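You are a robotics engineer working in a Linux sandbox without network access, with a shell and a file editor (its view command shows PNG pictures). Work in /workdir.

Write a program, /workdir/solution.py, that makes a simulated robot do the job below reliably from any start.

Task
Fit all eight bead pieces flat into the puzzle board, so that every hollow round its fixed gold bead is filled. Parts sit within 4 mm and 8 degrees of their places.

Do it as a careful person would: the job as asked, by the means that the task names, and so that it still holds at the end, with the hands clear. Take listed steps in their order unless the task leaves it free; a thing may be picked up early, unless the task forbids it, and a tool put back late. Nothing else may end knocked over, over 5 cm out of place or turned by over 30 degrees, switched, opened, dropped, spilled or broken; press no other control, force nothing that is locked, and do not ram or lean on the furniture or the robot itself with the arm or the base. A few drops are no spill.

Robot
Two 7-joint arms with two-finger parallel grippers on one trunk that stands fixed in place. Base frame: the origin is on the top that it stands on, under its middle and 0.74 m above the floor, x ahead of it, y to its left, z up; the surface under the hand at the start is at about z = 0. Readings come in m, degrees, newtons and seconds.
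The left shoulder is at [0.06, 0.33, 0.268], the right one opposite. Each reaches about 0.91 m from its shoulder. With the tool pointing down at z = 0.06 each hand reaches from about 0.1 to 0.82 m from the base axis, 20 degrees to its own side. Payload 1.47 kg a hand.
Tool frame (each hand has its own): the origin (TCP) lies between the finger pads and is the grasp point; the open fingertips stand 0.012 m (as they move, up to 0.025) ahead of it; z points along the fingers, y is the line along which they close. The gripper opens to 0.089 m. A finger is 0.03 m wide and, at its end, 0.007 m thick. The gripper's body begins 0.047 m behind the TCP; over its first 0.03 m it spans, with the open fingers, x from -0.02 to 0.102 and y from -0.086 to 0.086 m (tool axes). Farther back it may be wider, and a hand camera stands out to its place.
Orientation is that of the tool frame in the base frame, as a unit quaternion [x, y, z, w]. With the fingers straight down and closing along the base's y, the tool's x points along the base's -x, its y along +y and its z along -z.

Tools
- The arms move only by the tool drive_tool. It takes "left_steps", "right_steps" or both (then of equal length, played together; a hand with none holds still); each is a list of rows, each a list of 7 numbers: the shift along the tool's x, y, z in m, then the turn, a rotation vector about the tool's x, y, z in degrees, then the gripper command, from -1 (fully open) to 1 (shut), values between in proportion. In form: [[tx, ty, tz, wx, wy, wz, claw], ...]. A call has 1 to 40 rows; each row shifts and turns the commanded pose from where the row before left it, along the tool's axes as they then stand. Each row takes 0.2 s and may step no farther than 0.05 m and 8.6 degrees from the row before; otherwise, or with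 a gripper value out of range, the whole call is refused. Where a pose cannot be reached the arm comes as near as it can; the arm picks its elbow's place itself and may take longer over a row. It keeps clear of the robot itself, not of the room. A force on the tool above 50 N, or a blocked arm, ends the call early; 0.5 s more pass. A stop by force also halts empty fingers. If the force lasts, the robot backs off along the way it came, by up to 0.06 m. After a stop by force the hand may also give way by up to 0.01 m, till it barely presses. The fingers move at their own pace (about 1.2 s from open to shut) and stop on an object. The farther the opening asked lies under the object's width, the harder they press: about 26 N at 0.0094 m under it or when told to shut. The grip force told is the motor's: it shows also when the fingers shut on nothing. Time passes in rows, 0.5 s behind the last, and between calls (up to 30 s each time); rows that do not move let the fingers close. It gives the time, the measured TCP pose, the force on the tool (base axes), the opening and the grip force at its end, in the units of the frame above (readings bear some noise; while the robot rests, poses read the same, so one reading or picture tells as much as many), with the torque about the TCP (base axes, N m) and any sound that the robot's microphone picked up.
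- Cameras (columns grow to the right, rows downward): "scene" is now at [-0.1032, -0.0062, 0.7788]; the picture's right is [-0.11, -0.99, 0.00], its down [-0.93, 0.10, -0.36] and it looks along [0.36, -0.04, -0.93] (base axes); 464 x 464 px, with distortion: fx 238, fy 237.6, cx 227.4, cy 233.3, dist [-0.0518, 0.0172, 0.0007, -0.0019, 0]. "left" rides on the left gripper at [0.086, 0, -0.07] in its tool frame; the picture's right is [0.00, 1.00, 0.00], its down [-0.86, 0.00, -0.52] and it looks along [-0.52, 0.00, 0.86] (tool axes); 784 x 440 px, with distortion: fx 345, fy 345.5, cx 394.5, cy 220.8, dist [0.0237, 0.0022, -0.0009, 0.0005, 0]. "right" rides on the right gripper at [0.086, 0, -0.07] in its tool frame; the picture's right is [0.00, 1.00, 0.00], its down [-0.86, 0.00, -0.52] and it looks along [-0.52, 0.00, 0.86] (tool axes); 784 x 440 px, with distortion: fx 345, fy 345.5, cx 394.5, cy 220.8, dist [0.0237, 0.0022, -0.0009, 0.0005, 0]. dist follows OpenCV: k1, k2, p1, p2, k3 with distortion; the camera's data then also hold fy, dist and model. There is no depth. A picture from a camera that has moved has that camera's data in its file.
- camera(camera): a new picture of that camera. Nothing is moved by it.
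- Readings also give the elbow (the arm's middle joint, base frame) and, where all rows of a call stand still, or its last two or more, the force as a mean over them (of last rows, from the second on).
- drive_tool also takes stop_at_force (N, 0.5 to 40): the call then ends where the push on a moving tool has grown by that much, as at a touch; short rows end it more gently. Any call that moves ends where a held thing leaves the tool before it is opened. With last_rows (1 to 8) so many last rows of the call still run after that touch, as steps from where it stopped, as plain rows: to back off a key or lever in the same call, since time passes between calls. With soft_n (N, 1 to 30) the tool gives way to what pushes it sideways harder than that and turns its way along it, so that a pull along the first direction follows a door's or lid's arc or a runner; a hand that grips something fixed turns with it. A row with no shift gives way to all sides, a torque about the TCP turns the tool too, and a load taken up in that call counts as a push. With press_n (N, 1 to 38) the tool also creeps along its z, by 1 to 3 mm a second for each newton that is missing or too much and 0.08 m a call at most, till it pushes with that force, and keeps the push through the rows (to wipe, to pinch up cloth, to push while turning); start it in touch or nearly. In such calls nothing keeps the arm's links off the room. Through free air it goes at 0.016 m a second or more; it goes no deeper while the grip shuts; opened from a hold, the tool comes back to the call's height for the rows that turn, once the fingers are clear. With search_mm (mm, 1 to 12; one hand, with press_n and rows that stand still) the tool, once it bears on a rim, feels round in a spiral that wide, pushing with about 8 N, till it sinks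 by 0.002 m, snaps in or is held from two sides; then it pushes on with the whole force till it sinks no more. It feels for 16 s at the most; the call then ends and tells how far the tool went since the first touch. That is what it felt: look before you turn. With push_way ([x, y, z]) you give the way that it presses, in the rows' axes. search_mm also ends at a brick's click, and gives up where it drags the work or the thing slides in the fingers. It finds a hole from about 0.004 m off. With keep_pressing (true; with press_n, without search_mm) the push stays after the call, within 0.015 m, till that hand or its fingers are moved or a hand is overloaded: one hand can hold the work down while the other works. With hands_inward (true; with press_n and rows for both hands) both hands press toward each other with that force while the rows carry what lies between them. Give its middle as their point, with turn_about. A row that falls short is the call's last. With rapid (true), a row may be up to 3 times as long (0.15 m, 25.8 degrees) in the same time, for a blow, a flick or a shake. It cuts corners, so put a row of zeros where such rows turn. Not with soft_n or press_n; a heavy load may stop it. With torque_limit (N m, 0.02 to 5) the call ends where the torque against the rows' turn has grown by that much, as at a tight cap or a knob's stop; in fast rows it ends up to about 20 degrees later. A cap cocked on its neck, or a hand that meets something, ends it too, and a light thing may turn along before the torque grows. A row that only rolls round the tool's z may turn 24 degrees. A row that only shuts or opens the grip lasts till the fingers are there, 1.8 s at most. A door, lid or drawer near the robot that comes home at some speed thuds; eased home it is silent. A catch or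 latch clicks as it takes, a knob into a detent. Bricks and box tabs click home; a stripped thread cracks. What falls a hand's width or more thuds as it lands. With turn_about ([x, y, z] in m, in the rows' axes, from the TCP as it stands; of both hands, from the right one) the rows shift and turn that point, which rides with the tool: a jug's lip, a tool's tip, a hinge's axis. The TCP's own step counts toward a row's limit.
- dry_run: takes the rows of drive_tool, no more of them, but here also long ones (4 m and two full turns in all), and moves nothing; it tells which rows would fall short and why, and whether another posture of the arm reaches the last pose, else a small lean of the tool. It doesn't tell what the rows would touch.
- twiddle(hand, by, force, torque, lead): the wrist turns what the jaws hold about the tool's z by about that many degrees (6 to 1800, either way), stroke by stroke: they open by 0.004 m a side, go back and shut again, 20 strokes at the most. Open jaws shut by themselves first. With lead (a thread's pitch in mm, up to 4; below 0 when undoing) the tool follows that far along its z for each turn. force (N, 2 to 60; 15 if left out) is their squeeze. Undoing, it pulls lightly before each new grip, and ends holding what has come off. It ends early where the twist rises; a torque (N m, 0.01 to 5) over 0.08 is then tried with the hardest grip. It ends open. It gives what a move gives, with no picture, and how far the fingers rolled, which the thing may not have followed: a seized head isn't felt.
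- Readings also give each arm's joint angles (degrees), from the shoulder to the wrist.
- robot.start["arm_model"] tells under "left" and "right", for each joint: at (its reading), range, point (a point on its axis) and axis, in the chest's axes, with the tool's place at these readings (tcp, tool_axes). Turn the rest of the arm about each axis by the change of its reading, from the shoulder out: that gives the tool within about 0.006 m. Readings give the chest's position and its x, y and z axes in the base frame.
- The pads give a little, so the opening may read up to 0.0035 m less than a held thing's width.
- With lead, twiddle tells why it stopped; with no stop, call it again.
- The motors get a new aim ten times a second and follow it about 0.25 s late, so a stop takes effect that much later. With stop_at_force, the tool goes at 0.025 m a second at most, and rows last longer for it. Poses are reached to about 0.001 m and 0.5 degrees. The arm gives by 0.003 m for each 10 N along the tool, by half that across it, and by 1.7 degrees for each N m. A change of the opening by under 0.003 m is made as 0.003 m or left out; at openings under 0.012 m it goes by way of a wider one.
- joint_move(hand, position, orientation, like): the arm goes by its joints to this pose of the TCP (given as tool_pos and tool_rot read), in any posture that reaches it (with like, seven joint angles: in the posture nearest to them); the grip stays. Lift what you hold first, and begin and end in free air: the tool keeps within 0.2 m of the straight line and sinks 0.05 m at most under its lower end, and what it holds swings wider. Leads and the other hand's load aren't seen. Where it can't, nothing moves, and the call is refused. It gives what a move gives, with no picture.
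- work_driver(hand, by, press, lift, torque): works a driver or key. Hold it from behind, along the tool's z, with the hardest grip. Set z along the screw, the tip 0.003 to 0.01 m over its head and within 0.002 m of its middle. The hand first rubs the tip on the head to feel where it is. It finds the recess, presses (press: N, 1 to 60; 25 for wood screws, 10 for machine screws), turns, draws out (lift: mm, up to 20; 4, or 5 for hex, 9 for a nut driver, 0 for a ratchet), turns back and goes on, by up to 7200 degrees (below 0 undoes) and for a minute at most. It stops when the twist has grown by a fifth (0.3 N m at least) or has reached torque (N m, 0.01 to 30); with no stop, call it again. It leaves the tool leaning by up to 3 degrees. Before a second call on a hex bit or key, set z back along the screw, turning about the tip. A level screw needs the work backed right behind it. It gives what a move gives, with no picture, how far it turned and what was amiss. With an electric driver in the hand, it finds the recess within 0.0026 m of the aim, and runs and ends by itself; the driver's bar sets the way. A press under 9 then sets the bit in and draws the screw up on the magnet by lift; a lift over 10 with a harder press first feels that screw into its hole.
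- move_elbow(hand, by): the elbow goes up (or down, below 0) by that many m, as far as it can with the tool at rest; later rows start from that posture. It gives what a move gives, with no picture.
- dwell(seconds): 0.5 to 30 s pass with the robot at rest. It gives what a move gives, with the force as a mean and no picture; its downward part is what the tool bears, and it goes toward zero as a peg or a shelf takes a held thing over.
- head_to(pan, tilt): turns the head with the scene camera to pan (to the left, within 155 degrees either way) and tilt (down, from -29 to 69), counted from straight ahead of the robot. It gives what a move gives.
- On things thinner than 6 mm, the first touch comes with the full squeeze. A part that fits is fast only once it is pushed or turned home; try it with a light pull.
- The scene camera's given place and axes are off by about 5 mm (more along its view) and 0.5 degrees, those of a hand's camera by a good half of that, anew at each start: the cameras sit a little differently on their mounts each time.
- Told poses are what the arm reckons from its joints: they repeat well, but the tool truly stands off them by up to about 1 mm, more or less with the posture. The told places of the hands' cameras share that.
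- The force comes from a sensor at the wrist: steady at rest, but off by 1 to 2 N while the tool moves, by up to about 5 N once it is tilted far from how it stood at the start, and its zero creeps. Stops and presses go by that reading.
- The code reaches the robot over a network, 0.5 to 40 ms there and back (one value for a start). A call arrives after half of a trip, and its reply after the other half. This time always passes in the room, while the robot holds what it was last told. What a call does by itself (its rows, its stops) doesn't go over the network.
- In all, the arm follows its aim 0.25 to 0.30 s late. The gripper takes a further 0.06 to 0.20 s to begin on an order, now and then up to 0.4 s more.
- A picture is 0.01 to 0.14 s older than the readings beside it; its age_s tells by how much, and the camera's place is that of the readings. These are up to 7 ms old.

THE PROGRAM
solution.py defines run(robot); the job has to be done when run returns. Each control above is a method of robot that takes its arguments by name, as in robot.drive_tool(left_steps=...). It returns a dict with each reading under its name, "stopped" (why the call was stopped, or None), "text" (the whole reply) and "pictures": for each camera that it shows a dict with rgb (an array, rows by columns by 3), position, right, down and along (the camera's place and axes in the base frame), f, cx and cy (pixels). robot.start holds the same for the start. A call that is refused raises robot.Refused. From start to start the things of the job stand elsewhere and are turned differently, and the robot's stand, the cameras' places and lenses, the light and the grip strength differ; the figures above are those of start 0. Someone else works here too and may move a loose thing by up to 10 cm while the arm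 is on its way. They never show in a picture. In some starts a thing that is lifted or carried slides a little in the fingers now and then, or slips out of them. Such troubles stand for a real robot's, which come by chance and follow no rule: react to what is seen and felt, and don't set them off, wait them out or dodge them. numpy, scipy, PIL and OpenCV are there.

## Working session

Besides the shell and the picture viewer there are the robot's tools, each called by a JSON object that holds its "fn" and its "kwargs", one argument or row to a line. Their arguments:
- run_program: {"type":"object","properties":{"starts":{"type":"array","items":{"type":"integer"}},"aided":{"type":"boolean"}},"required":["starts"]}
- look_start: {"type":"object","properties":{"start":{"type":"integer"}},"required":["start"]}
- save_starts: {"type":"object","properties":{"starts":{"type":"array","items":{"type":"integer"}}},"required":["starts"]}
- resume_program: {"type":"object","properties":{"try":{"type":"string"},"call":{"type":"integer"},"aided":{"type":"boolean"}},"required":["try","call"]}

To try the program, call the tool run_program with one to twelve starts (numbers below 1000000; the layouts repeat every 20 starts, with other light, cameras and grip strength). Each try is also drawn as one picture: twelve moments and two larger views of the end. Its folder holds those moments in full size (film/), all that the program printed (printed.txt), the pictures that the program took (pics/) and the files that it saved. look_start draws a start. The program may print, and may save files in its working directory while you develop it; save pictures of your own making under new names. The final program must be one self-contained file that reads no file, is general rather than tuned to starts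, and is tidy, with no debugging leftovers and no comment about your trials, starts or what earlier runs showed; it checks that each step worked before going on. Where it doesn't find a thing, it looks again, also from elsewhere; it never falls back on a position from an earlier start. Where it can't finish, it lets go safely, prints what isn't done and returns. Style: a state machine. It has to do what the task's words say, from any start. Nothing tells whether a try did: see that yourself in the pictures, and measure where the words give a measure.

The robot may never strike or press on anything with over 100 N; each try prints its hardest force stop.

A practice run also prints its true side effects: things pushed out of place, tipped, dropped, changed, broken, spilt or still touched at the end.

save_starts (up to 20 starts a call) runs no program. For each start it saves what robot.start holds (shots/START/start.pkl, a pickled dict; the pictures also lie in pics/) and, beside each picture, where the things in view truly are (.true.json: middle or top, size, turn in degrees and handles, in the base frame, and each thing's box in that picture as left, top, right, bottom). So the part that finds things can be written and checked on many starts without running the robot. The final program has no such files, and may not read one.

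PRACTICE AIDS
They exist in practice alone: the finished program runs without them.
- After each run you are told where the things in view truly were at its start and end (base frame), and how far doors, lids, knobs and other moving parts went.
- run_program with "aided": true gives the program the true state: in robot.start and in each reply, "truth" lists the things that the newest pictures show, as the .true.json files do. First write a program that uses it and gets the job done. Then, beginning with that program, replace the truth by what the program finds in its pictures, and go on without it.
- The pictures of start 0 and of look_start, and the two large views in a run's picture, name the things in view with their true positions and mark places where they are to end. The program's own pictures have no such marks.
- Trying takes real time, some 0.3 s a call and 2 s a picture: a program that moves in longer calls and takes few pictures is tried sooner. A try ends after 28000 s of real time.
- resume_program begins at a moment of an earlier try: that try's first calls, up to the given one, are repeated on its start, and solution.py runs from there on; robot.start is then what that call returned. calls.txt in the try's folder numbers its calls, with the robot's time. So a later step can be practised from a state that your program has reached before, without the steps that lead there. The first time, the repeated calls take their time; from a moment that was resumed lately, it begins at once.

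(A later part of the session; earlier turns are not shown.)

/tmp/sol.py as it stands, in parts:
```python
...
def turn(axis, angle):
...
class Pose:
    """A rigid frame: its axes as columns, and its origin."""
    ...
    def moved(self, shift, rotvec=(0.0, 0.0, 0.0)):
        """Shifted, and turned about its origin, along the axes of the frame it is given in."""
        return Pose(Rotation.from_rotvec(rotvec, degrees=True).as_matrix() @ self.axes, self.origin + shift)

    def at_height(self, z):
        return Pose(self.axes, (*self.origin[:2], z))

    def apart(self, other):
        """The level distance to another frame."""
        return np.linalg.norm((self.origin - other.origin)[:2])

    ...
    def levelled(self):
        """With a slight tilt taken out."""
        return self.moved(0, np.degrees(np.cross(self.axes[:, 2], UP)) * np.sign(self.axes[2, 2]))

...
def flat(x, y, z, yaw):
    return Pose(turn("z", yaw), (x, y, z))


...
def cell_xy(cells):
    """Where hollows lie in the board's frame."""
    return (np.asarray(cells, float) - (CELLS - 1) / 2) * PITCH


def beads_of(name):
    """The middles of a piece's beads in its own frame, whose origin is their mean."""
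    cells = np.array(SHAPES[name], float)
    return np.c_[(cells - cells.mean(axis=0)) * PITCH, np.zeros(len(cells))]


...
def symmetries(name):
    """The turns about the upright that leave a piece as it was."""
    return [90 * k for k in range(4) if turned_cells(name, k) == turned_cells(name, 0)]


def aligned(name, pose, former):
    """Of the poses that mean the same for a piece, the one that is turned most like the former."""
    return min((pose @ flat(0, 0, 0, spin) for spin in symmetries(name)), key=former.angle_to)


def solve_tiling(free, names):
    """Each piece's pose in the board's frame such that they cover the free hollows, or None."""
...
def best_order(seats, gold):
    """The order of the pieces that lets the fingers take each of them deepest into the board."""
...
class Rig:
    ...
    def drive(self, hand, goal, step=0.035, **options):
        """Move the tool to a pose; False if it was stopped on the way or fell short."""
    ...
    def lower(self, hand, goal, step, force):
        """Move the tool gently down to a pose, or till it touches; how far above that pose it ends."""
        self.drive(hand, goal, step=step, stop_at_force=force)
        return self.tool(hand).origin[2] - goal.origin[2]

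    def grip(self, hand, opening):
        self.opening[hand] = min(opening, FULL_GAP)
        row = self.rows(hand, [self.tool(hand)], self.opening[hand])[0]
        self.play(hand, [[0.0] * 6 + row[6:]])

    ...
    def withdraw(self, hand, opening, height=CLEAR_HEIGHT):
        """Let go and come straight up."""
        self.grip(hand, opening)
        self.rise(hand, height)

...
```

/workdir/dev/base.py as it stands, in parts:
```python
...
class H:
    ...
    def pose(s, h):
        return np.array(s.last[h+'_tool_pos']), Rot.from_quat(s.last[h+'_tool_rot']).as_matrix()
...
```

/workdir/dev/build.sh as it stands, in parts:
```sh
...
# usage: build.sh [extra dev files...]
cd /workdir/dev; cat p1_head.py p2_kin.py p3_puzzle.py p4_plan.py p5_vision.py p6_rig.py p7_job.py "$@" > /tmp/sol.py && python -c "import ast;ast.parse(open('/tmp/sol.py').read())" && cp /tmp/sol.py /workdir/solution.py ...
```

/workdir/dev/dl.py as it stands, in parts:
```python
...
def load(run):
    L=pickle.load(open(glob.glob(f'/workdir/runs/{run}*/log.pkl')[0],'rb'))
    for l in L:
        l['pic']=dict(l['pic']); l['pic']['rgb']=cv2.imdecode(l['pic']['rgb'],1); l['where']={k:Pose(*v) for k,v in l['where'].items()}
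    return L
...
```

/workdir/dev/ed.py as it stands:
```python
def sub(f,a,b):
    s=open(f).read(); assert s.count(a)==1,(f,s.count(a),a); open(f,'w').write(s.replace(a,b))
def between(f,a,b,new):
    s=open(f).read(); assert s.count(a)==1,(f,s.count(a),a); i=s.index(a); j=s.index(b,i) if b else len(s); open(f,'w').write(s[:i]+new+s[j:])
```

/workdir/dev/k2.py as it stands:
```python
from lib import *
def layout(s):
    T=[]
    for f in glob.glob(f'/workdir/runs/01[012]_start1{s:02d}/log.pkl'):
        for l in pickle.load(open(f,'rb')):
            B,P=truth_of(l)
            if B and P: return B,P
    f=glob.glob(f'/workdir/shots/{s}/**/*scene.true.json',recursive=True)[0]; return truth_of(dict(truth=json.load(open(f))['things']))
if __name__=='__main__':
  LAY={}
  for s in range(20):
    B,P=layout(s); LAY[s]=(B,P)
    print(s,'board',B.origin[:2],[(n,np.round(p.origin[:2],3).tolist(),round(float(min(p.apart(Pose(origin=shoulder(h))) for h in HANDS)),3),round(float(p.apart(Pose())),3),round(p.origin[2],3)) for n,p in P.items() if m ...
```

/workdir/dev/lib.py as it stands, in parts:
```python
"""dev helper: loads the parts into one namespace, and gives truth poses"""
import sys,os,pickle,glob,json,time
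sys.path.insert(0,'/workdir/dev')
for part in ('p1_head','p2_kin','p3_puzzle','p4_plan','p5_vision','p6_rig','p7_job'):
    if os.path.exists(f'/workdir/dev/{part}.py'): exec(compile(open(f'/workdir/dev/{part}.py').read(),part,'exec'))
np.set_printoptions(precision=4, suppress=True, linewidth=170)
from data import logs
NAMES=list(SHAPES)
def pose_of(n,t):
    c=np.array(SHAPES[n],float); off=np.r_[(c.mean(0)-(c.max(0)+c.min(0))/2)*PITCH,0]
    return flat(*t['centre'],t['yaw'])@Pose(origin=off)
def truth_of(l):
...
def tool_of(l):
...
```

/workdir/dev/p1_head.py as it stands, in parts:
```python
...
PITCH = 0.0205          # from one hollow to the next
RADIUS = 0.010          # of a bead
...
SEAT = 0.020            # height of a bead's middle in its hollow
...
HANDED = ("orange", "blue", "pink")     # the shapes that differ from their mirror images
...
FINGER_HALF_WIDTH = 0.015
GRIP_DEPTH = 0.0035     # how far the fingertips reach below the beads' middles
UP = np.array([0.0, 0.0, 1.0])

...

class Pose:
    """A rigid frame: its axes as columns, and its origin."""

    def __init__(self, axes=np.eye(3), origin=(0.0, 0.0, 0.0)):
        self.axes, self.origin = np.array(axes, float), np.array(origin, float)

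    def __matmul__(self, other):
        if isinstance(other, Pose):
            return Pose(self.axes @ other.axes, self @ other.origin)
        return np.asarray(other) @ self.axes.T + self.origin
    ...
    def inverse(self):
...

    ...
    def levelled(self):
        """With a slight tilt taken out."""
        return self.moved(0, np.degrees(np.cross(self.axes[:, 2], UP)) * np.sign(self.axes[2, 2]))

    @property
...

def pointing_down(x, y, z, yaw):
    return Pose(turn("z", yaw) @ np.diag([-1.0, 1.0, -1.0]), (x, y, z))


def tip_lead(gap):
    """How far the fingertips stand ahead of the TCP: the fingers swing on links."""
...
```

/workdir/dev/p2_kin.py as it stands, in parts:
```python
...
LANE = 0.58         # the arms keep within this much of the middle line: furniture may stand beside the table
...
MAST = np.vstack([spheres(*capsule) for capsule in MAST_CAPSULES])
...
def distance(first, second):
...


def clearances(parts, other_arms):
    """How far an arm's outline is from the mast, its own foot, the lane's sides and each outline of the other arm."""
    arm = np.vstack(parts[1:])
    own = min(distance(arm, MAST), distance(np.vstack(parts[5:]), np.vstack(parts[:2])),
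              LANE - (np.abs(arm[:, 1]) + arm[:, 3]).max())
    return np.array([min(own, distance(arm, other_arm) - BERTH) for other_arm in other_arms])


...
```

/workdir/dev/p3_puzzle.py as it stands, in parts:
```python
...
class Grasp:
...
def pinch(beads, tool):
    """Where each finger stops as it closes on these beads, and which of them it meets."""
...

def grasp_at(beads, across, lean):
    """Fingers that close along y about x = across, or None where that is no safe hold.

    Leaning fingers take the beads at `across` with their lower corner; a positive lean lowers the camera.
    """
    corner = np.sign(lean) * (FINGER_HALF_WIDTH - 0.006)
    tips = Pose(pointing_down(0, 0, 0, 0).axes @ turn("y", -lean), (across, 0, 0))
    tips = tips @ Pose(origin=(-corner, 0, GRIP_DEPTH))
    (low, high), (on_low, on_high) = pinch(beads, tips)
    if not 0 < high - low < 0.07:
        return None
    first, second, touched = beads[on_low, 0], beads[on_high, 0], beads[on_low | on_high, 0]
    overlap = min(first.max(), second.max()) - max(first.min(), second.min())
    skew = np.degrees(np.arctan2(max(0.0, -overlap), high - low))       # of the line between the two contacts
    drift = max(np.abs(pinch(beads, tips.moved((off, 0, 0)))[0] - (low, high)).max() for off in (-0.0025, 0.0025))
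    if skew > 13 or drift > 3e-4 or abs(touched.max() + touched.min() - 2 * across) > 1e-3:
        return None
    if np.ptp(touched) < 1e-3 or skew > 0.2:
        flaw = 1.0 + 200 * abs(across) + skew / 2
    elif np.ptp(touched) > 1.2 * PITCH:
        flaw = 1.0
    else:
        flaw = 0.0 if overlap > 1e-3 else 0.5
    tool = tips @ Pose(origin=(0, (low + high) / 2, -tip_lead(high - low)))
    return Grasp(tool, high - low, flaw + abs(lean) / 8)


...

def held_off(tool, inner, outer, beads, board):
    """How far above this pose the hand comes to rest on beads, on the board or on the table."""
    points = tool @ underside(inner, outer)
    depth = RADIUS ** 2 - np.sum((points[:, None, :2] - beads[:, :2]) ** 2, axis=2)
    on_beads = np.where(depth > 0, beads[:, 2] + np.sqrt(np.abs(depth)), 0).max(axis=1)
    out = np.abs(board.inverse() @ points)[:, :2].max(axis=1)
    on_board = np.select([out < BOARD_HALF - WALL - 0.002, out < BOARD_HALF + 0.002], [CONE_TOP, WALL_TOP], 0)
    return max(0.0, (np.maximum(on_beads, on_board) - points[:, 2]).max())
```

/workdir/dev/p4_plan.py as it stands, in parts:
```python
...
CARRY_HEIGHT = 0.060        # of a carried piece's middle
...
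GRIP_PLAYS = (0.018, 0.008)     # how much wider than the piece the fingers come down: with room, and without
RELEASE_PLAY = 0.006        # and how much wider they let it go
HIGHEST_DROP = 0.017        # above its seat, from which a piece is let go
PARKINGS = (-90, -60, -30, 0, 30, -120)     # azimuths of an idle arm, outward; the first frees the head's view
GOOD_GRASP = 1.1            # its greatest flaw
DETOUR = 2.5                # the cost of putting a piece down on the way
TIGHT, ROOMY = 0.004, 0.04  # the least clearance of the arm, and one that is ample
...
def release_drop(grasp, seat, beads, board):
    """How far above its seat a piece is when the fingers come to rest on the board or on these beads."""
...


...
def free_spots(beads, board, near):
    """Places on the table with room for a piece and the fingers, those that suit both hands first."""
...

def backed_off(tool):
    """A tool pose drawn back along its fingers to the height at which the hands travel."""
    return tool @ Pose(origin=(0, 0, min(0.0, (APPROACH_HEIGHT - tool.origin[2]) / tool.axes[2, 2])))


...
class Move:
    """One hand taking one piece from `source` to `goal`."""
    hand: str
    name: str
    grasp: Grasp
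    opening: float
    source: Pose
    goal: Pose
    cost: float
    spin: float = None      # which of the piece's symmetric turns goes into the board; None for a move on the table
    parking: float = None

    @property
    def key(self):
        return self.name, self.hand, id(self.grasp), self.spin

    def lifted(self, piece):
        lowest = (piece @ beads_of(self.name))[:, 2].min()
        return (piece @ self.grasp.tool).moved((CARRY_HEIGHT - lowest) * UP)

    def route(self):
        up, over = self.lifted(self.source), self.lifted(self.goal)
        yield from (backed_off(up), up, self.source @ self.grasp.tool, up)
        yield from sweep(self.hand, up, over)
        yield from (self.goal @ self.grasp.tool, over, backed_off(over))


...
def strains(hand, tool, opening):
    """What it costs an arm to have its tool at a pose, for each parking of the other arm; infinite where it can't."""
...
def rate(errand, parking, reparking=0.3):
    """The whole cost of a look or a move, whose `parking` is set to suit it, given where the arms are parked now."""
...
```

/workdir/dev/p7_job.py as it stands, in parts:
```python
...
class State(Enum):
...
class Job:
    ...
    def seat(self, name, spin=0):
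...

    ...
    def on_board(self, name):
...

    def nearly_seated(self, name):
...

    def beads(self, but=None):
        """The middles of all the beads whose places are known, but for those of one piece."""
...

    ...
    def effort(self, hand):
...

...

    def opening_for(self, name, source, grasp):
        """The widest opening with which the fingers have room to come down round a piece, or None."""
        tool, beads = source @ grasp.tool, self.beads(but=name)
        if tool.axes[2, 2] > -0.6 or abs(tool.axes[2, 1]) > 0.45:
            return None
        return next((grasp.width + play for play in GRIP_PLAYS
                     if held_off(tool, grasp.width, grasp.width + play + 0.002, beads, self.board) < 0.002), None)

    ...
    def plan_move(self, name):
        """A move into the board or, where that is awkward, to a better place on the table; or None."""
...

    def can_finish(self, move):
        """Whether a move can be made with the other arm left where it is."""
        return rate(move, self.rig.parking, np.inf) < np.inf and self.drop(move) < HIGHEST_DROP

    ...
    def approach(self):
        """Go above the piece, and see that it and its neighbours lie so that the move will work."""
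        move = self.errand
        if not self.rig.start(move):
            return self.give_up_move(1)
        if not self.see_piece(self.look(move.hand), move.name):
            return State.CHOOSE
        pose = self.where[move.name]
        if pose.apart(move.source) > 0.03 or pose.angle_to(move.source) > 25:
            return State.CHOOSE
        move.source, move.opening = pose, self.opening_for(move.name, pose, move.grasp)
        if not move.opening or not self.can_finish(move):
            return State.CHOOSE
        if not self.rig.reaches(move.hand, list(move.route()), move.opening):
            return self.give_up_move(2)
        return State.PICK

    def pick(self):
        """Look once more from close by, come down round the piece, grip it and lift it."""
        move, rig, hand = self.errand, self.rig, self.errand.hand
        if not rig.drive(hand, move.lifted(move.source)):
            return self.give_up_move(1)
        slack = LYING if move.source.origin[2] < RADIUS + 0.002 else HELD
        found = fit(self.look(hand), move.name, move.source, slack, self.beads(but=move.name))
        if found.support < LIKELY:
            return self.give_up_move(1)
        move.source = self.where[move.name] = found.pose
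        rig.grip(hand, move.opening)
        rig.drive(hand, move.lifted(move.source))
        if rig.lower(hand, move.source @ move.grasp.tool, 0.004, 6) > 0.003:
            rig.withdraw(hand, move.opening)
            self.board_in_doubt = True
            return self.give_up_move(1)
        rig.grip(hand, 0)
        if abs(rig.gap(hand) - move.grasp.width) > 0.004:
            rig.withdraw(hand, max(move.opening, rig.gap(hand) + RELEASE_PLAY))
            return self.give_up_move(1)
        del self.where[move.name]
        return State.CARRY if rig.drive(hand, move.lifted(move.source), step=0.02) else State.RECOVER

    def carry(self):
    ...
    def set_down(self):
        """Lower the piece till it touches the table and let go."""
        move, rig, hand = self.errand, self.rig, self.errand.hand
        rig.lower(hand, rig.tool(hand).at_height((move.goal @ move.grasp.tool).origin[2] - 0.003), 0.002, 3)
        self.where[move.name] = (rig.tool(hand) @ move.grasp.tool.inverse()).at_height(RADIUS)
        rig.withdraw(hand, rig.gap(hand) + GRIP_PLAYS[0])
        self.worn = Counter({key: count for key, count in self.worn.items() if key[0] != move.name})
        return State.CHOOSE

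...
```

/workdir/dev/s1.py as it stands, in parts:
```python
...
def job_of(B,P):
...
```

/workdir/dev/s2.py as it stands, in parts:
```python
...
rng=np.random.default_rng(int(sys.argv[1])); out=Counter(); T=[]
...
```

View /workdir/viz/a.png

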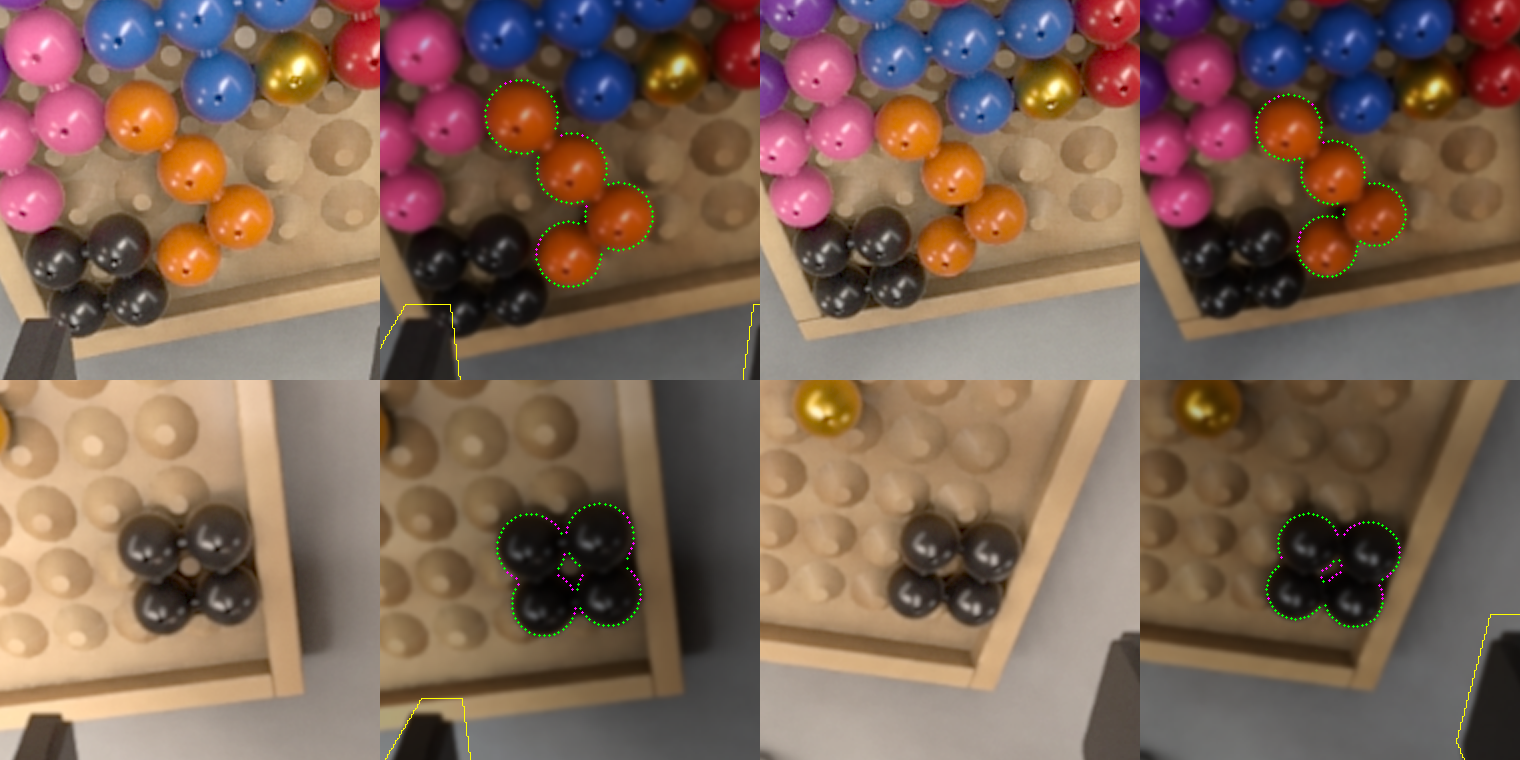

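```bash
cd /workdir/dev; python -c "import mujoco; print(mujoco.__version__)"; cat s1.py s2.py | head -70; cat > m1.py <<'E'
"""own rough physics model: where do dropped pieces come to rest on the board?"""
from k2 import *
import mujoco
def model(name,static):
    ang=np.radians(np.arange(0,360,30)); V=[(r*np.cos(a),r*np.sin(a),z) for r,z in((0.0075,0.0),(0.002,0.0065)) for a in ang]
    g=['<geom type="plane" size="1 1 .1"/>','<geom type="box" size=".0715 .0715 .005" pos="0 0 .005"/>']
    for k in range(4):
        p=turn('z',90*k)@(0,0.0665,0.011); g.append(f'<geom type="box" size=".0715 .005 .011" pos="{p[0]} {p[1]} {p[2]}" euler="0 0 {90*k}"/>')
    g+=[f'<geom type="mesh" mesh="c" pos="{i*PITCH} {j*PITCH} .01"/>' for i in range(-2,3) for j in range(-2,3)]
    g+=[f'<geom type="sphere" size=".01" pos="{b[0]} {b[1]} {b[2]}"/>' for b in static]
    body=''.join(f'<geom type="sphere" size=".01" pos="{b[0]} {b[1]} 0"/>' for b in beads_of(name))
    return mujoco.MjModel.from_xml_string(f'<mujoco><option timestep="0.001" cone="elliptic"/><default><geom friction="0.5" solref="0.005 0.6"/></default><asset><mesh name="c" vertex="{" ".join(map(str,np.ravel(V)))}"/></asset><worldbody>{"".join(g)}<body><freejoint/>{body}</body></worldbody></mujoco>')
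def settle(m,p,v=np.zeros(6)):
    d=mujoco.MjData(m); d.qpos[:3]=p.origin; d.qpos[3:]=np.roll(Rotation.from_matrix(p.axes).as_quat(),1); d.qvel[:]=v
    mujoco.mj_step(m,d,1500); return Pose(Rotation.from_quat(np.roll(d.qpos[3:],-1)).as_matrix(),d.qpos[:3])
if __name__=='__main__':
    L=pickle.load(open(glob.glob('/workdir/runs/016_start308/log.pkl')[0],'rb')); gold=L[-1]['gold']
    seats=solve_tiling({(x,y) for x in range(6) for y in range(6)}-{gold},NAMES); G=np.r_[cell_xy(gold),SEAT]; order=best_order(seats,G); rng=np.random.default_rng(0); out=[]
    for k,n in enumerate(order):
        m=model(n,np.vstack([G]+[seats[o]@beads_of(o) for o in order[:k]]))
        for t in range(60):
            p=flat(*rng.uniform(-0.075,0.075,2),0.06,rng.uniform(0,360)) if t%2 else seats[n].at_height(0.05).moved(np.r_[rng.normal(0,0.008,2),0],(0,0,rng.normal(0,15)))
            q=settle(m,p.moved(0,np.r_[rng.normal(0,20,2),0]),np.r_[rng.normal(0,0.05,3),rng.normal(0,5,3)]); out.append((k,n,q.axes,q.origin))
        Q=[Pose(*o[2:]) for o in out if o[0]==k]; print(n,'tilt',np.percentile([q.tilt for q in Q],[25,50,75,90,100]),'flipped',sum(q.axes[2,2]<0 for q in Q),'home',sum(aligned(n,q,seats[n]).apart(seats[n])<0.003 and q.origin[2]<0.021 for q in Q))
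    pickle.dump((gold,order,out),open('/tmp/falls.pkl','wb'))
E
python m1.py
```

```text
3.10.0
# offline planner run over the layouts, with perfect execution
from k2 import *
class Fake:
    start={}; Refused=KeyError
SEATS=solve_tiling({(x,y) for x in range(6) for y in range(6)}-{(2,4)},NAMES); ORDER=best_order(SEATS,np.r_[cell_xy((2,4)),SEAT])
def minroom(m):
    k=PARKINGS.index(m.parking)
    return min(clearances(outline(m.hand,posture(m.hand,t),m.opening),parked_outlines(other(m.hand)))[k] for t in m.route())
def job_of(B,P):
    j=Job(Fake()); j.where={BOARD:B,**P}; j.gold=(2,4); j.seats=SEATS; j.order=ORDER; j.rig.parking={'left':None,'right':-90}; return j
def sim(B,P,moves=None):
    j=job_of(B,P); out=[]; T=0
    for _ in range(24):
        t=time.process_time(); m=next((m for m in (j.plan_move(n) for n in j.loose()) if m),None); T=max(T,time.process_time()-t)
        if m is None: break
        if moves is not None: moves.append(m)
        r=minroom(m); d=j.drop(m)
        if m.spin is None or m.grasp.flaw>1.1 or r<0.025 or d>0.0136: out.append('%s:%s%s f%.1f r%.0f d%.0f'%(m.name,m.hand[0],'R' if m.spin is None else '',m.grasp.flaw,r*1e3,d*1e3))
        j.rig.parking={m.hand:None,other(m.hand):m.parking}
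        if m.spin is None: j.where[m.name]=m.goal
        else: j.seated.add(m.name); del j.where[m.name]
    return j.loose(),round(T,1),out
def gold_layout(s):
    B,P=layout(s); return B,P
if __name__=='__main__':
    print(ORDER)
    for s in range(20):
        B,P=gold_layout(s); print(s,round(B.yaw),*sim(B,P),flush=True)
from s1 import *
rng=np.random.default_rng(int(sys.argv[1])); out=Counter(); T=[]
for i in range(int(sys.argv[2])):
    s=rng.integers(20); B,P=layout(s); P=dict(P); n=NAMES[rng.integers(8)]
    while True:
        kind=rng.integers(3)
        if kind==0: f=HANDS[rng.integers(2)]; o=shoulder(f)+turn('z',SIDE[f]*rng.uniform(-125,35))@(rng.uniform(.11,.15),0,0)
        elif kind==1: o=turn('z',rng.uniform(-90,90))@(rng.uniform(.10,.14),0,0)
        else: o=(rng.uniform(0,.68),rng.uniform(-.5,.5))
        p=flat(o[0],o[1],RADIUS,rng.uniform(0,360))
        if min(p.apart(Pose(origin=shoulder(h))) for h in HANDS)<0.11 or p.apart(Pose())<0.1 or np.abs(B.inverse()@p.origin)[:2].max()<0.12: continue
        if o[0]<0.15 and abs(o[1])>0.33: continue
        if min(p.apart(q) for k,q in P.items() if k!=n)>0.08: break
    P[n]=p; j=job_of(B,P)
    for k in ORDER[:ORDER.index(n)]: j.seated.add(k); del j.where[k]
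    t=time.process_time(); m=j.plan_move(n); T.append(time.process_time()-t)
    out[kind,m is not None]+=1
    if m is None: print('NONE',s,n,p.origin,round(p.yaw),flush=True)
print(out,np.percentile(T,[50,90,100]))
black tilt [ 0.     11.546  20.7996 31.6151 43.984 ] flipped 7 home 5
blue tilt [ 0.     14.7257 25.0693 37.2654 66.8196] flipped 8 home 5
purple tilt [ 2.6703 22.4199 30.1998 36.0052 51.0993] flipped 6 home 3
pink tilt [ 0.     14.8917 31.4912 65.487  89.6367] flipped 13 home 5
red tilt [ 0.     13.5087 27.5688 38.8415 79.6125] flipped 8 home 6
orange tilt [ 1.2667 14.2873 22.0116 28.0032 53.6519] flipped 8 home 3
green tilt [ 2.4706 12.0185 19.7324 31.7457 87.3954] flipped 9 home 4
white tilt [ 0.      0.3667 20.9333 28.5935 49.1439] flipped 13 home 13
```

```bash
cd /workdir/dev; cat > m2.py <<'E'
from s1 import *
gold,order,F=pickle.load(open('/tmp/falls.pkl','rb')); rng=np.random.default_rng(1); R=Counter(); T=[]; bad=[]
part,step=int(sys.argv[1]),int(sys.argv[2])
for i,(k,n,ax,o) in list(enumerate(F))[part::step]:
    B,P=layout(i%20); j=job_of(B,dict(P)); j.gold=gold; q=Pose(ax,o)
    for m in order[:k]: j.seated.add(m); del j.where[m]
    if n not in HANDED and q.axes[2,2]<0:
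        S=[Pose(turn('z',a)@turn('x',180)) for a in(0,90,180,270)]; q=q@next(s for s in S if cdist(s@beads_of(n),beads_of(n)).min(1).max()<1e-4)
    j.where[n]=B@q
    if j.nearly_seated(n): R['near']+=1; continue
    if cdist(j.where[n]@beads_of(n),j.beads(but=n)).min()<0.019: continue
    t=time.process_time(); m=j.plan_move(n); T.append(time.process_time()-t)
    kind=('table' if not j.on_board(n) else 'board', 'flip' if q.axes[2,2]<0 else '', 'steep' if q.tilt>40 else 'mid' if q.tilt>4 else 'flat')
    R[kind+(m is not None,)]+=1
    if m is None: bad.append((i,n,round(q.tilt),round(q.origin[2]*1e3)))
for r in sorted(R,key=str): print(r,R[r])
print(np.percentile(T,[50,90,100]),bad)
E
time (python m2.py 0 6 > /tmp/a0 & python m2.py 3 6 > /tmp/a1; wait); cat /tmp/a0 /tmp/a1
```

```text
('board', '', 'flat', False) 4
('board', '', 'flat', True) 5
('board', '', 'mid', False) 2
('board', '', 'mid', True) 19
('board', '', 'steep', True) 1
('board', 'flip', 'mid', False) 1
('table', '', 'flat', True) 2
[3.3457 5.0808 6.8053] [(30, 'black', 1, 22), (42, 'black', 0, 20), (138, 'purple', 0, 20), (162, 'purple', 1, 20), (168, 'purple', 17, 21), (210, 'pink', 4, 21), (228, 'pink', 27, 28)]
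('board', '', 'flat', False) 1
('board', '', 'flat', True) 9
('board', '', 'mid', False) 1
('board', '', 'mid', True) 20
('board', '', 'steep', False) 3
('board', '', 'steep', True) 3
('table', '', 'flat', False) 4
('table', '', 'flat', True) 10
('table', 'flip', 'flat', False) 10
[0.6072 3.5221 6.6542] [(33, 'black', 0, 20), (63, 'blue', 0, 10), (75, 'blue', 0, 10), (99, 'blue', 67, 26), (105, 'blue', 0, 10), (111, 'blue', 0, 10), (153, 'purple', 38, 24), (183, 'pink', 66, 30), (195, 'pink', 0, 10), (225, 'pink', 0, 10), (249, 'red', 56, 30), (309, 'orange', 0, 10), (321, 'orange', 0, 10), (351, 'orange', 0, 10), (357, 'orange', 0, 10), (423, 'white', 0, 10), (429, 'white', 0, 10), (435, 'white', 0, 10), (447, 'white', 0, 10)]
real	1m56.258s
user	3m10.597s
sys	0m2.978s
```

```bash
cd /workdir/dev; python - <<'E'
from ed import *
sub('p1_head.py','''class Pose:
''','''def leaning(direction):
    """The shortest turn that takes the upright to this direction."""
    x, y, z = direction
    azimuth = np.degrees(np.arctan2(y, x))
    return turn("z", azimuth) @ turn("y", np.degrees(np.arctan2(np.hypot(x, y), z))) @ turn("z", -azimuth)


class Pose:
''')
sub('p1_head.py','''        """With a slight tilt taken out."""
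        return self.moved(0, np.degrees(np.cross(self.axes[:, 2], UP)) * np.sign(self.axes[2, 2]))
''','''        """With its tilt taken out, whichever side is up."""
        return Pose(leaning(self.axes[:, 2] * np.copysign(1, self.axes[2, 2])).T @ self.axes, self.origin)
''')
sub('p2_kin.py','''    """How far an arm's outline is from the mast, its own foot, the lane's sides and each outline of the other arm."""
    arm = np.vstack(parts[1:])
    own = min(distance(arm, MAST), distance(np.vstack(parts[5:]), np.vstack(parts[:2])),
              LANE - (np.abs(arm[:, 1]) + arm[:, 3]).max())
''','''    """How far an arm's outline is from each outline of the other arm, or else from the nearest other thing."""
    arm, links = np.vstack(parts[1:]), np.vstack(parts[1:7])
    own = min(distance(arm, MAST), distance(np.vstack(parts[5:]), np.vstack(parts[:2])),
              LANE - (np.abs(arm[:, 1]) + arm[:, 3]).max(), (links[:, 2] - links[:, 3]).min() - SEAT - RADIUS)
''')
between('p3_puzzle.py','def grasp_at(','def held_off(','''def grasp_at(beads, across, height, lean):
    """Fingers that close along y about x = across and z = height, or None where that is no safe hold.

    Leaning fingers take the beads there with their lower corner; a positive lean lowers the camera.
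    """
    corner = np.sign(lean) * (FINGER_HALF_WIDTH - 0.006)
    tips = pointing_down(across, 0, height, 0, lean) @ Pose(origin=(-corner, 0, GRIP_DEPTH))
    (low, high), (on_low, on_high) = pinch(beads, tips)
    if not 0 < high - low < 0.07:
        return None
    first, second, touched = beads[on_low], beads[on_high], beads[on_low | on_high, 0]
    overlap = np.minimum(first.max(axis=0), second.max(axis=0)) - np.maximum(first.min(axis=0), second.min(axis=0))
    skew = np.degrees(np.arctan2(np.hypot(*np.minimum(overlap[::2], 0)), high - low))   # of the line of the contacts
    drift = max(np.abs(pinch(beads, tips.moved((off, 0, 0)))[0] - (low, high)).max() for off in (-0.0025, 0.0025))
    if skew > 13 or drift > 3e-4 or abs(touched.max() + touched.min() - 2 * across) > 1e-3:
        return None
    if np.ptp(touched) < 1e-3 or skew > 0.2:
        flaw = 1.0 + 200 * abs(across) + skew / 2
    elif np.ptp(touched) > 1.2 * PITCH:
        flaw = 1.0
    else:
        flaw = 0.0 if overlap[0] > 1e-3 else 0.5
    tool = tips @ Pose(origin=(0, (low + high) / 2, -tip_lead(high - low)))
    return Grasp(tool, high - low, flaw + abs(lean) / 8)


@lru_cache(maxsize=None)
def grasps_of(name, up=(0, 0, 1), leans=LEANS):
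    """The ways to pinch a piece from the direction `up` of its own frame that still hold when the hand is a little off."""
    grasps = []
    for yaw, lean in itertools.product(range(0, 360, 15), leans):
        frame = Pose(leaning(up) @ turn("z", yaw))
        beads = beads_of(name) @ frame.axes
        middles = {(round((a[0] + b[0]) / 2, 5), round(min(a[2], b[2]), 5)) for a in beads for b in beads}
        for grasp in filter(None, (grasp_at(beads, *middle, lean) for middle in sorted(middles))):
            grasps.append(replace(grasp, tool=frame @ grasp.tool))
    return sorted(grasps, key=lambda grasp: grasp.flaw)


def grasps_for(name, pose):
    """The ways to pinch a piece that lies like this: square to its upper face and, if it is aslant, from straight above."""
    ups = {(0, 0, np.copysign(1, pose.axes[2, 2])), tuple(np.round(pose.axes[2] * 6) / 6) if pose.tilt > 10 else None}
    return sorted((grasp for up in ups - {None} for grasp in grasps_of(name, up)), key=lambda grasp: grasp.flaw)


@lru_cache(maxsize=None)
def underside(inner, outer):
    """Points of the tool's frame that may come down on something while the fingers are between two openings."""
    fingers = [(x, side * y, tip_lead(inner) - back)
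               for back, thickness in ((0.0, 0.007), (0.009, 0.009), (0.018, 0.016), (0.03, 0.017), (0.05, 0.031))
               for x in np.linspace(-FINGER_HALF_WIDTH, FINGER_HALF_WIDTH, 9)
               for y in np.linspace(inner / 2, outer / 2 + thickness, 5) for side in (-1, 1)]
    camera = [(x, y, -0.042) for x in np.linspace(0.06, 0.105, 6) for y in np.linspace(-0.025, 0.025, 6)]
    body = [(-0.02, y, -0.047) for y in np.linspace(-0.06, 0.06, 13)]
    return np.array(fingers + camera + body)


''')
sub('p1_head.py','''def pointing_down(x, y, z, yaw):
    return Pose(turn("z", yaw) @ np.diag([-1.0, 1.0, -1.0]), (x, y, z))
''','''def pointing_down(x, y, z, yaw, lean=0.0):
    return Pose(turn("z", yaw) @ turn("y", 180 - lean), (x, y, z))
''')
sub('p1_head.py','''UP = np.array''','''LEANS = (0, 18, -18, 33, -33, -48)      # of the fingers, about the line along which they close
UP = np.array''')
E
python - <<'E'
from lib import *
print(pointing_down(0,0,0,30,20).axes-(turn('z',30)@np.diag([-1.,1,-1])@turn('y',-20)))
for n in NAMES:
    t=time.time(); print(n,len(grasps_of(n)),len(grasps_of(n,(0,0,-1))),len(grasps_of(n,(0.5,0.17,0.83))),round(time.time()-t,2),[(round(g.width*1e3),round(float(g.flaw),1),round(float((g.tool.inverse()@beads_of(n))[:,2].max())*1e3)) for g in grasps_of(n,(0,0,-1),(-60,))] if n in HANDED else '')
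E
```

```text
[[ 0.  0.  0.]
 [ 0.  0.  0.]
 [-0.  0.  0.]]
red 108 108 129 0.78 
orange 128 136 66 0.8 [(20, 9.5, 39), (61, 9.5, 35), (61, 9.5, 17), (20, 9.5, 39), (61, 9.5, 35), (61, 9.5, 17), (66, 11.1, 17), (66, 11.1, 33), (40, 11.6, 56), (40, 11.6, 20), (40, 11.6, 56), (20, 11.6, 39), (20, 12.3, 48), (20, 13.2, 56), (48, 13.3, 38), (20, 13.6, 57), (20, 13.6, 22), (20, 13.7, 60), (40, 15.0, 53), (40, 15.5, 23), (40, 15.5, 57)]
blue 156 156 117 1.07 [(61, 8.5, 35), (61, 8.5, 35), (40, 9.3, 38), (66, 10.8, 24), (66, 10.8, 39), (40, 11.8, 56), (66, 11.9, 39), (66, 11.9, 17), (49, 12.0, 57), (49, 12.0, 19), (20, 12.6, 57), (20, 12.6, 57), (20, 13.3, 56), (20, 13.3, 60), (20, 13.4, 57), (48, 15.3, 41), (40, 16.0, 57), (48, 16.2, 56), (48, 16.5, 23), (48, 16.5, 56)]
green 78 78 57 0.91 
white 172 172 136 1.01 
purple 100 100 76 0.47 
pink 102 102 71 0.68 [(40, 8.5, 38), (40, 8.5, 38), (66, 9.7, 24), (66, 9.7, 24), (40, 10.6, 38), (40, 10.6, 38), (40, 12.3, 40), (40, 12.3, 40), (20, 12.6, 57), (20, 12.6, 57), (20, 13.0, 60), (20, 13.0, 60), (48, 14.7, 38), (48, 14.7, 38), (40, 14.8, 45), (40, 14.8, 45)]
black 124 124 102 0.71 
```

```bash
cd /workdir/dev; python - <<'E'
from ed import *
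sub('p4_plan.py','''HIGHEST_DROP = 0.017        # above its seat, from which a piece is let go
''','''HIGHEST_DROP = 0.017        # above its seat, from which a piece is let go
MOST_SHORT = 0.0065         # by which the fingers may stop above their full depth and still pinch
FLIP_LEANS = (-60, 48)      # with which a piece that lies upside down is taken, and stood on end to fall over
''')
sub('p4_plan.py','''def backed_off(tool):
''','''def on_table(name, piece):
    """This pose of a piece, raised or lowered till its lowest bead is on the table."""
    return piece.moved((RADIUS - (piece @ beads_of(name))[:, 2].min()) * UP)


def from_above(tool):
    """Whether the fingers point down steeply enough, and close along a line that is level enough."""
    return tool.axes[2, 2] < -0.45 and abs(tool.axes[2, 1]) < 0.45


def backed_off(tool):
''')
sub('p4_plan.py','''    grasp: Grasp
    opening: float
    source: Pose
    goal: Pose
    cost: float
    spin: float = None      # which of the piece's symmetric turns goes into the board; None for a move on the table
    parking: float = None
''','''    grasp: Grasp
    source: Pose
    goal: Pose = None
    spin: float = None      # which of the piece's symmetric turns goes into the board; None for a move on the table
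    opening: float = None   # with which the fingers come down
    short: float = 0.0      # and how far above their full depth they have to stop
    cost: float = 0.0
    parking: float = None
''')
sub('p4_plan.py','''        lowest = (piece @ beads_of(self.name))[:, 2].min()
        return (piece @ self.grasp.tool).moved((CARRY_HEIGHT - lowest) * UP)
''','''        return (on_table(self.name, piece) @ self.grasp.tool).moved((CARRY_HEIGHT - RADIUS) * UP)
''')
between('p7_job.py','    def opening_for(','    def can_finish(','''    def fit_fingers(self, move):
        """Give a move the widest opening that lets the fingers down round the piece; False if none does."""
        tool, width, beads = move.source @ move.grasp.tool, move.grasp.width, self.beads(but=move.name)
        shorts = [held_off(tool, width, width + play + 0.002, beads, self.board) for play in GRIP_PLAYS]
        choice = int(shorts[1] < shorts[0] - 0.001)
        move.opening, move.short = width + GRIP_PLAYS[choice], shorts[choice]
        return from_above(tool) and move.short < MOST_SHORT

    def drop(self, move):
        """How far above its goal the piece will be when the fingers can go no deeper."""
        return release_drop(move.grasp, move.goal, self.beads(but=move.name), self.board)

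    def moves(self, pick, goals):
        """The moves that take this pick on to one of these goals, each a pose with its spin, and whose ends may work."""
        grasp, tool = pick.grasp, pick.source @ pick.grasp.tool
        hands = [hand for hand in self.hands() if strains(hand, tool, grasp.width).min() < np.inf]
        if not hands or not self.fit_fingers(pick):
            return
        cost = grasp.flaw + (pick.opening < grasp.width + GRIP_PLAYS[0]) + 600 * pick.short + 4 * abs(tool.axes[2, 1])
        for hand, (goal, spin) in itertools.product(hands, goals):
            if from_above(goal @ grasp.tool) and strains(hand, goal @ grasp.tool, grasp.width).min() < np.inf:
                move = replace(pick, hand=hand, goal=goal, spin=spin)
                drop, worn = self.drop(move), self.worn[move.key]
                if drop < (HIGHEST_DROP if goal.tilt < 1 else 0.002) and worn < 2:
                    yield replace(move, cost=cost + 250 * drop + 2 * worn + self.effort(hand))

    def best_move(self, name, source, options, least):
        """The cheapest move that costs less than `least`, or None. The options are grasps, each with its goals."""
        best = None
        for grasp, goals in options:
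            for move in self.moves(Move(None, name, grasp, source), goals) if grasp.flaw < least else ():
                cost = rate(move, self.rig.parking) if move.cost < least else np.inf
                if cost < least:
                    best, least = replace(move, cost=cost), cost
        return best

    def plan_aside(self, name, goals, least=np.inf):
        """The cheapest move of a loose piece to one of these poses on the table."""
        source, goals = self.where[name], [(goal, None) for goal in goals]
        return self.best_move(name, source, [(grasp, goals) for grasp in grasps_for(name, source)], least)

    def plan_onward(self, name, source, spots, least=np.inf):
        """The cheapest move of a piece into its seat or, if it lies upside down, onto its end at one of these spots."""
        if source.axes[2, 2] > 0:
            seats = [(self.seat(name, spin), spin) for spin in symmetries(name)]
            return self.best_move(name, source, [(grasp, seats) for grasp in grasps_for(name, source)], least)
        tools = [pointing_down(*spot.origin, spot.yaw, FLIP_LEANS[1]) for spot in spots]
        options = [(grasp, [(on_table(name, tool @ grasp.tool.inverse()), None) for tool in tools])
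                   for grasp in grasps_of(name, (0, 0, -1), FLIP_LEANS[:1])]
        return self.best_move(name, source, options if source.tilt < 10 else [], least)

    def plan_move(self, name):
        """A move that brings a piece onward or, where that is awkward, to a better place on the table; or None."""
        source, beads, best = self.where[name], self.beads(but=name), None
        spots = [spot @ flat(0, 0, 0, yaw) for spot in free_spots(beads, self.board, source) for yaw in (0, 90, 180, 270)]
        asides = [spot @ Pose(turn("x", 0 if source.axes[2, 2] > 0 else 180)) for spot in spots]
        if cdist((self.seat(name) @ beads_of(name))[:, :2], beads[:, :2]).min() > 0.016:
            best = self.plan_onward(name, source, spots)
            least = best.cost if best else np.inf
            for aside in asides:
                onward = self.plan_onward(name, aside, spots, least - DETOUR)
                move = onward and self.plan_aside(name, [aside], 2 * (least - DETOUR - onward.cost))
                if move:
                    best, least = move, DETOUR + onward.cost + move.cost / 2
        if best is None and (self.on_board(name) or source.tilt > 10):
            unturned = [on_table(name, spot @ Pose(source.axes)) for spot in spots]
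            best = self.plan_aside(name, asides) or self.plan_aside(name, unturned)
        return best

''')
sub('p7_job.py','''        move.source, move.opening = pose, self.opening_for(move.name, pose, move.grasp)
        if not move.opening or not self.can_finish(move):
''','''        move.source = pose
        if not self.fit_fingers(move) or not self.can_finish(move):
''')
sub('p7_job.py','''        if rig.lower(hand, move.source @ move.grasp.tool, 0.004, 6) > 0.003:
''','''        short = move.short + rig.lower(hand, (move.source @ move.grasp.tool).moved(move.short * UP), 0.004, 6)
        if short > min(move.short + 0.003, MOST_SHORT + 0.001):
''')
sub('p7_job.py','''        del self.where[move.name]
        return State.CARRY if''','''        del self.where[move.name]
        move.grasp = replace(move.grasp, tool=move.source.moved(-short * UP).inverse() @ move.source @ move.grasp.tool)
        return State.CARRY if''')
sub('p7_job.py','''        self.where[move.name] = (rig.tool(hand) @ move.grasp.tool.inverse()).at_height(RADIUS)
        rig.withdraw(hand, rig.gap(hand) + GRIP_PLAYS[0])
''','''        self.where[move.name] = (rig.tool(hand) @ move.grasp.tool.inverse()).levelled().at_height(RADIUS)
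        self.vague.add(move.name)
        rig.grip(hand, rig.gap(hand) + GRIP_PLAYS[0])
        rig.drive(hand, backed_off(rig.tool(hand)))
''')
E
time (python m2.py 0 6 > /tmp/a0 & python m2.py 3 6 > /tmp/a1; wait); cat /tmp/a0 /tmp/a1
```

```text
('board', '', 'flat', True) 9
('board', '', 'mid', True) 21
('board', '', 'steep', True) 1
('board', 'flip', 'mid', True) 1
('table', '', 'flat', True) 2
[3.1714 4.6305 5.8694] []
('board', '', 'flat', True) 10
('board', '', 'mid', True) 21
('board', '', 'steep', True) 6
('table', '', 'flat', False) 4
('table', '', 'flat', True) 10
('table', 'flip', 'flat', True) 10
[1.0211 5.5124 8.812 ] [(423, 'white', 0, 10), (429, 'white', 0, 10), (435, 'white', 0, 10), (447, 'white', 0, 10)]
real	2m6.810s
user	3m44.585s
sys	0m2.965s
```

```bash
cd /workdir/dev; sed -i 's/j.gold=gold; q=/j.gold=gold; j.seats=ST; q=/; s/^part,step=/ST=solve_tiling({(x,y) for x in range(6) for y in range(6)}-{gold},NAMES)\npart,step=/' m2.py; time (python m2.py 0 2 > /tmp/a0 & python m2.py 1 2 > /tmp/a1; wait); cat /tmp/a0 /tmp/a1
```

```text
('board', '', 'flat', True) 11
('board', '', 'mid', True) 137
('board', '', 'steep', True) 8
('board', 'flip', 'flat', True) 1
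('board', 'flip', 'mid', True) 1
('board', 'flip', 'steep', True) 2
('table', '', 'flat', False) 2
('table', '', 'flat', True) 4
near 74
[1.8781 5.4494 9.015 ] [(250, 'red', 0, 10), (292, 'red', 0, 10)]
('board', '', 'flat', True) 36
('board', '', 'mid', True) 104
('board', '', 'steep', True) 22
('board', 'flip', 'mid', True) 2
('board', 'flip', 'steep', True) 1
('table', '', 'flat', True) 47
('table', '', 'steep', True) 3
('table', 'flip', 'flat', True) 20
('table', 'flip', 'mid', True) 1
near 1
[1.4602 5.1686 9.4293] []
real	8m3.449s
user	14m27.505s
sys	0m8.495s
```

```bash
cd /workdir/dev; cat > d1.py <<'E'
from s1 import *
gold,order,F=pickle.load(open('/tmp/falls.pkl','rb'))
for i in (250,292):
    k,n,ax,o=F[i]; print(Pose(ax,o)@beads_of(n))
E
python d1.py; time python s1.py
```

```text
[[ 0.1982 -0.791   0.01  ]
 [ 0.2123 -0.8059  0.01  ]
 [ 0.2264 -0.8208  0.01  ]
 [ 0.1833 -0.8051  0.01  ]
 [ 0.1684 -0.8192  0.01  ]]
[[-0.1356 -0.5441  0.01  ]
 [-0.1464 -0.5615  0.01  ]
 [-0.1572 -0.5789  0.01  ]
 [-0.153  -0.5333  0.01  ]
 [-0.1705 -0.5225  0.01  ]]
['black', 'blue', 'purple', 'pink', 'red', 'orange', 'green', 'white']
0 -157 [] 6.3 ['black:rR f0.0 r27 d0', 'pink:rR f11.4 r28 d0', 'red:rR f5.7 r74 d0', 'orange:l f0.0 r7 d6', 'green:l f0.5 r6 d13']
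1 -125 [] 1.6 []
2 63 [] 1.7 ['blue:l f0.5 r4 d0']
3 107 [] 1.7 []
4 109 [] 1.5 []
5 8 [] 6.0 ['black:l f0.0 r16 d6', 'white:r f5.1 r39 d16']
6 -149 [] 1.7 []
7 -66 [] 2.6 ['black:r f3.3 r42 d7']
8 -124 [] 1.8 []
9 -16 [] 1.4 []
10 -88 [] 1.8 []
11 -178 [] 1.7 ['green:r f0.5 r9 d6']
12 -80 [] 4.3 ['black:rR f5.3 r12 d0', 'purple:lR f4.6 r41 d0', 'red:l f0.5 r24 d6']
13 -3 [] 6.6 ['white:l f6.2 r37 d9']
14 79 [] 3.1 ['purple:lR f6.1 r10 d0', 'pink:lR f5.1 r5 d0', 'orange:l f0.5 r5 d6', 'white:l f1.0 r18 d13']
15 88 [] 1.7 []
16 75 [] 1.6 []
17 -80 [] 1.5 []
18 153 [] 1.5 ['pink:l f3.2 r124 d7']
19 93 [] 1.6 []
real	1m46.551s
user	1m46.078s
sys	0m0.457s
```

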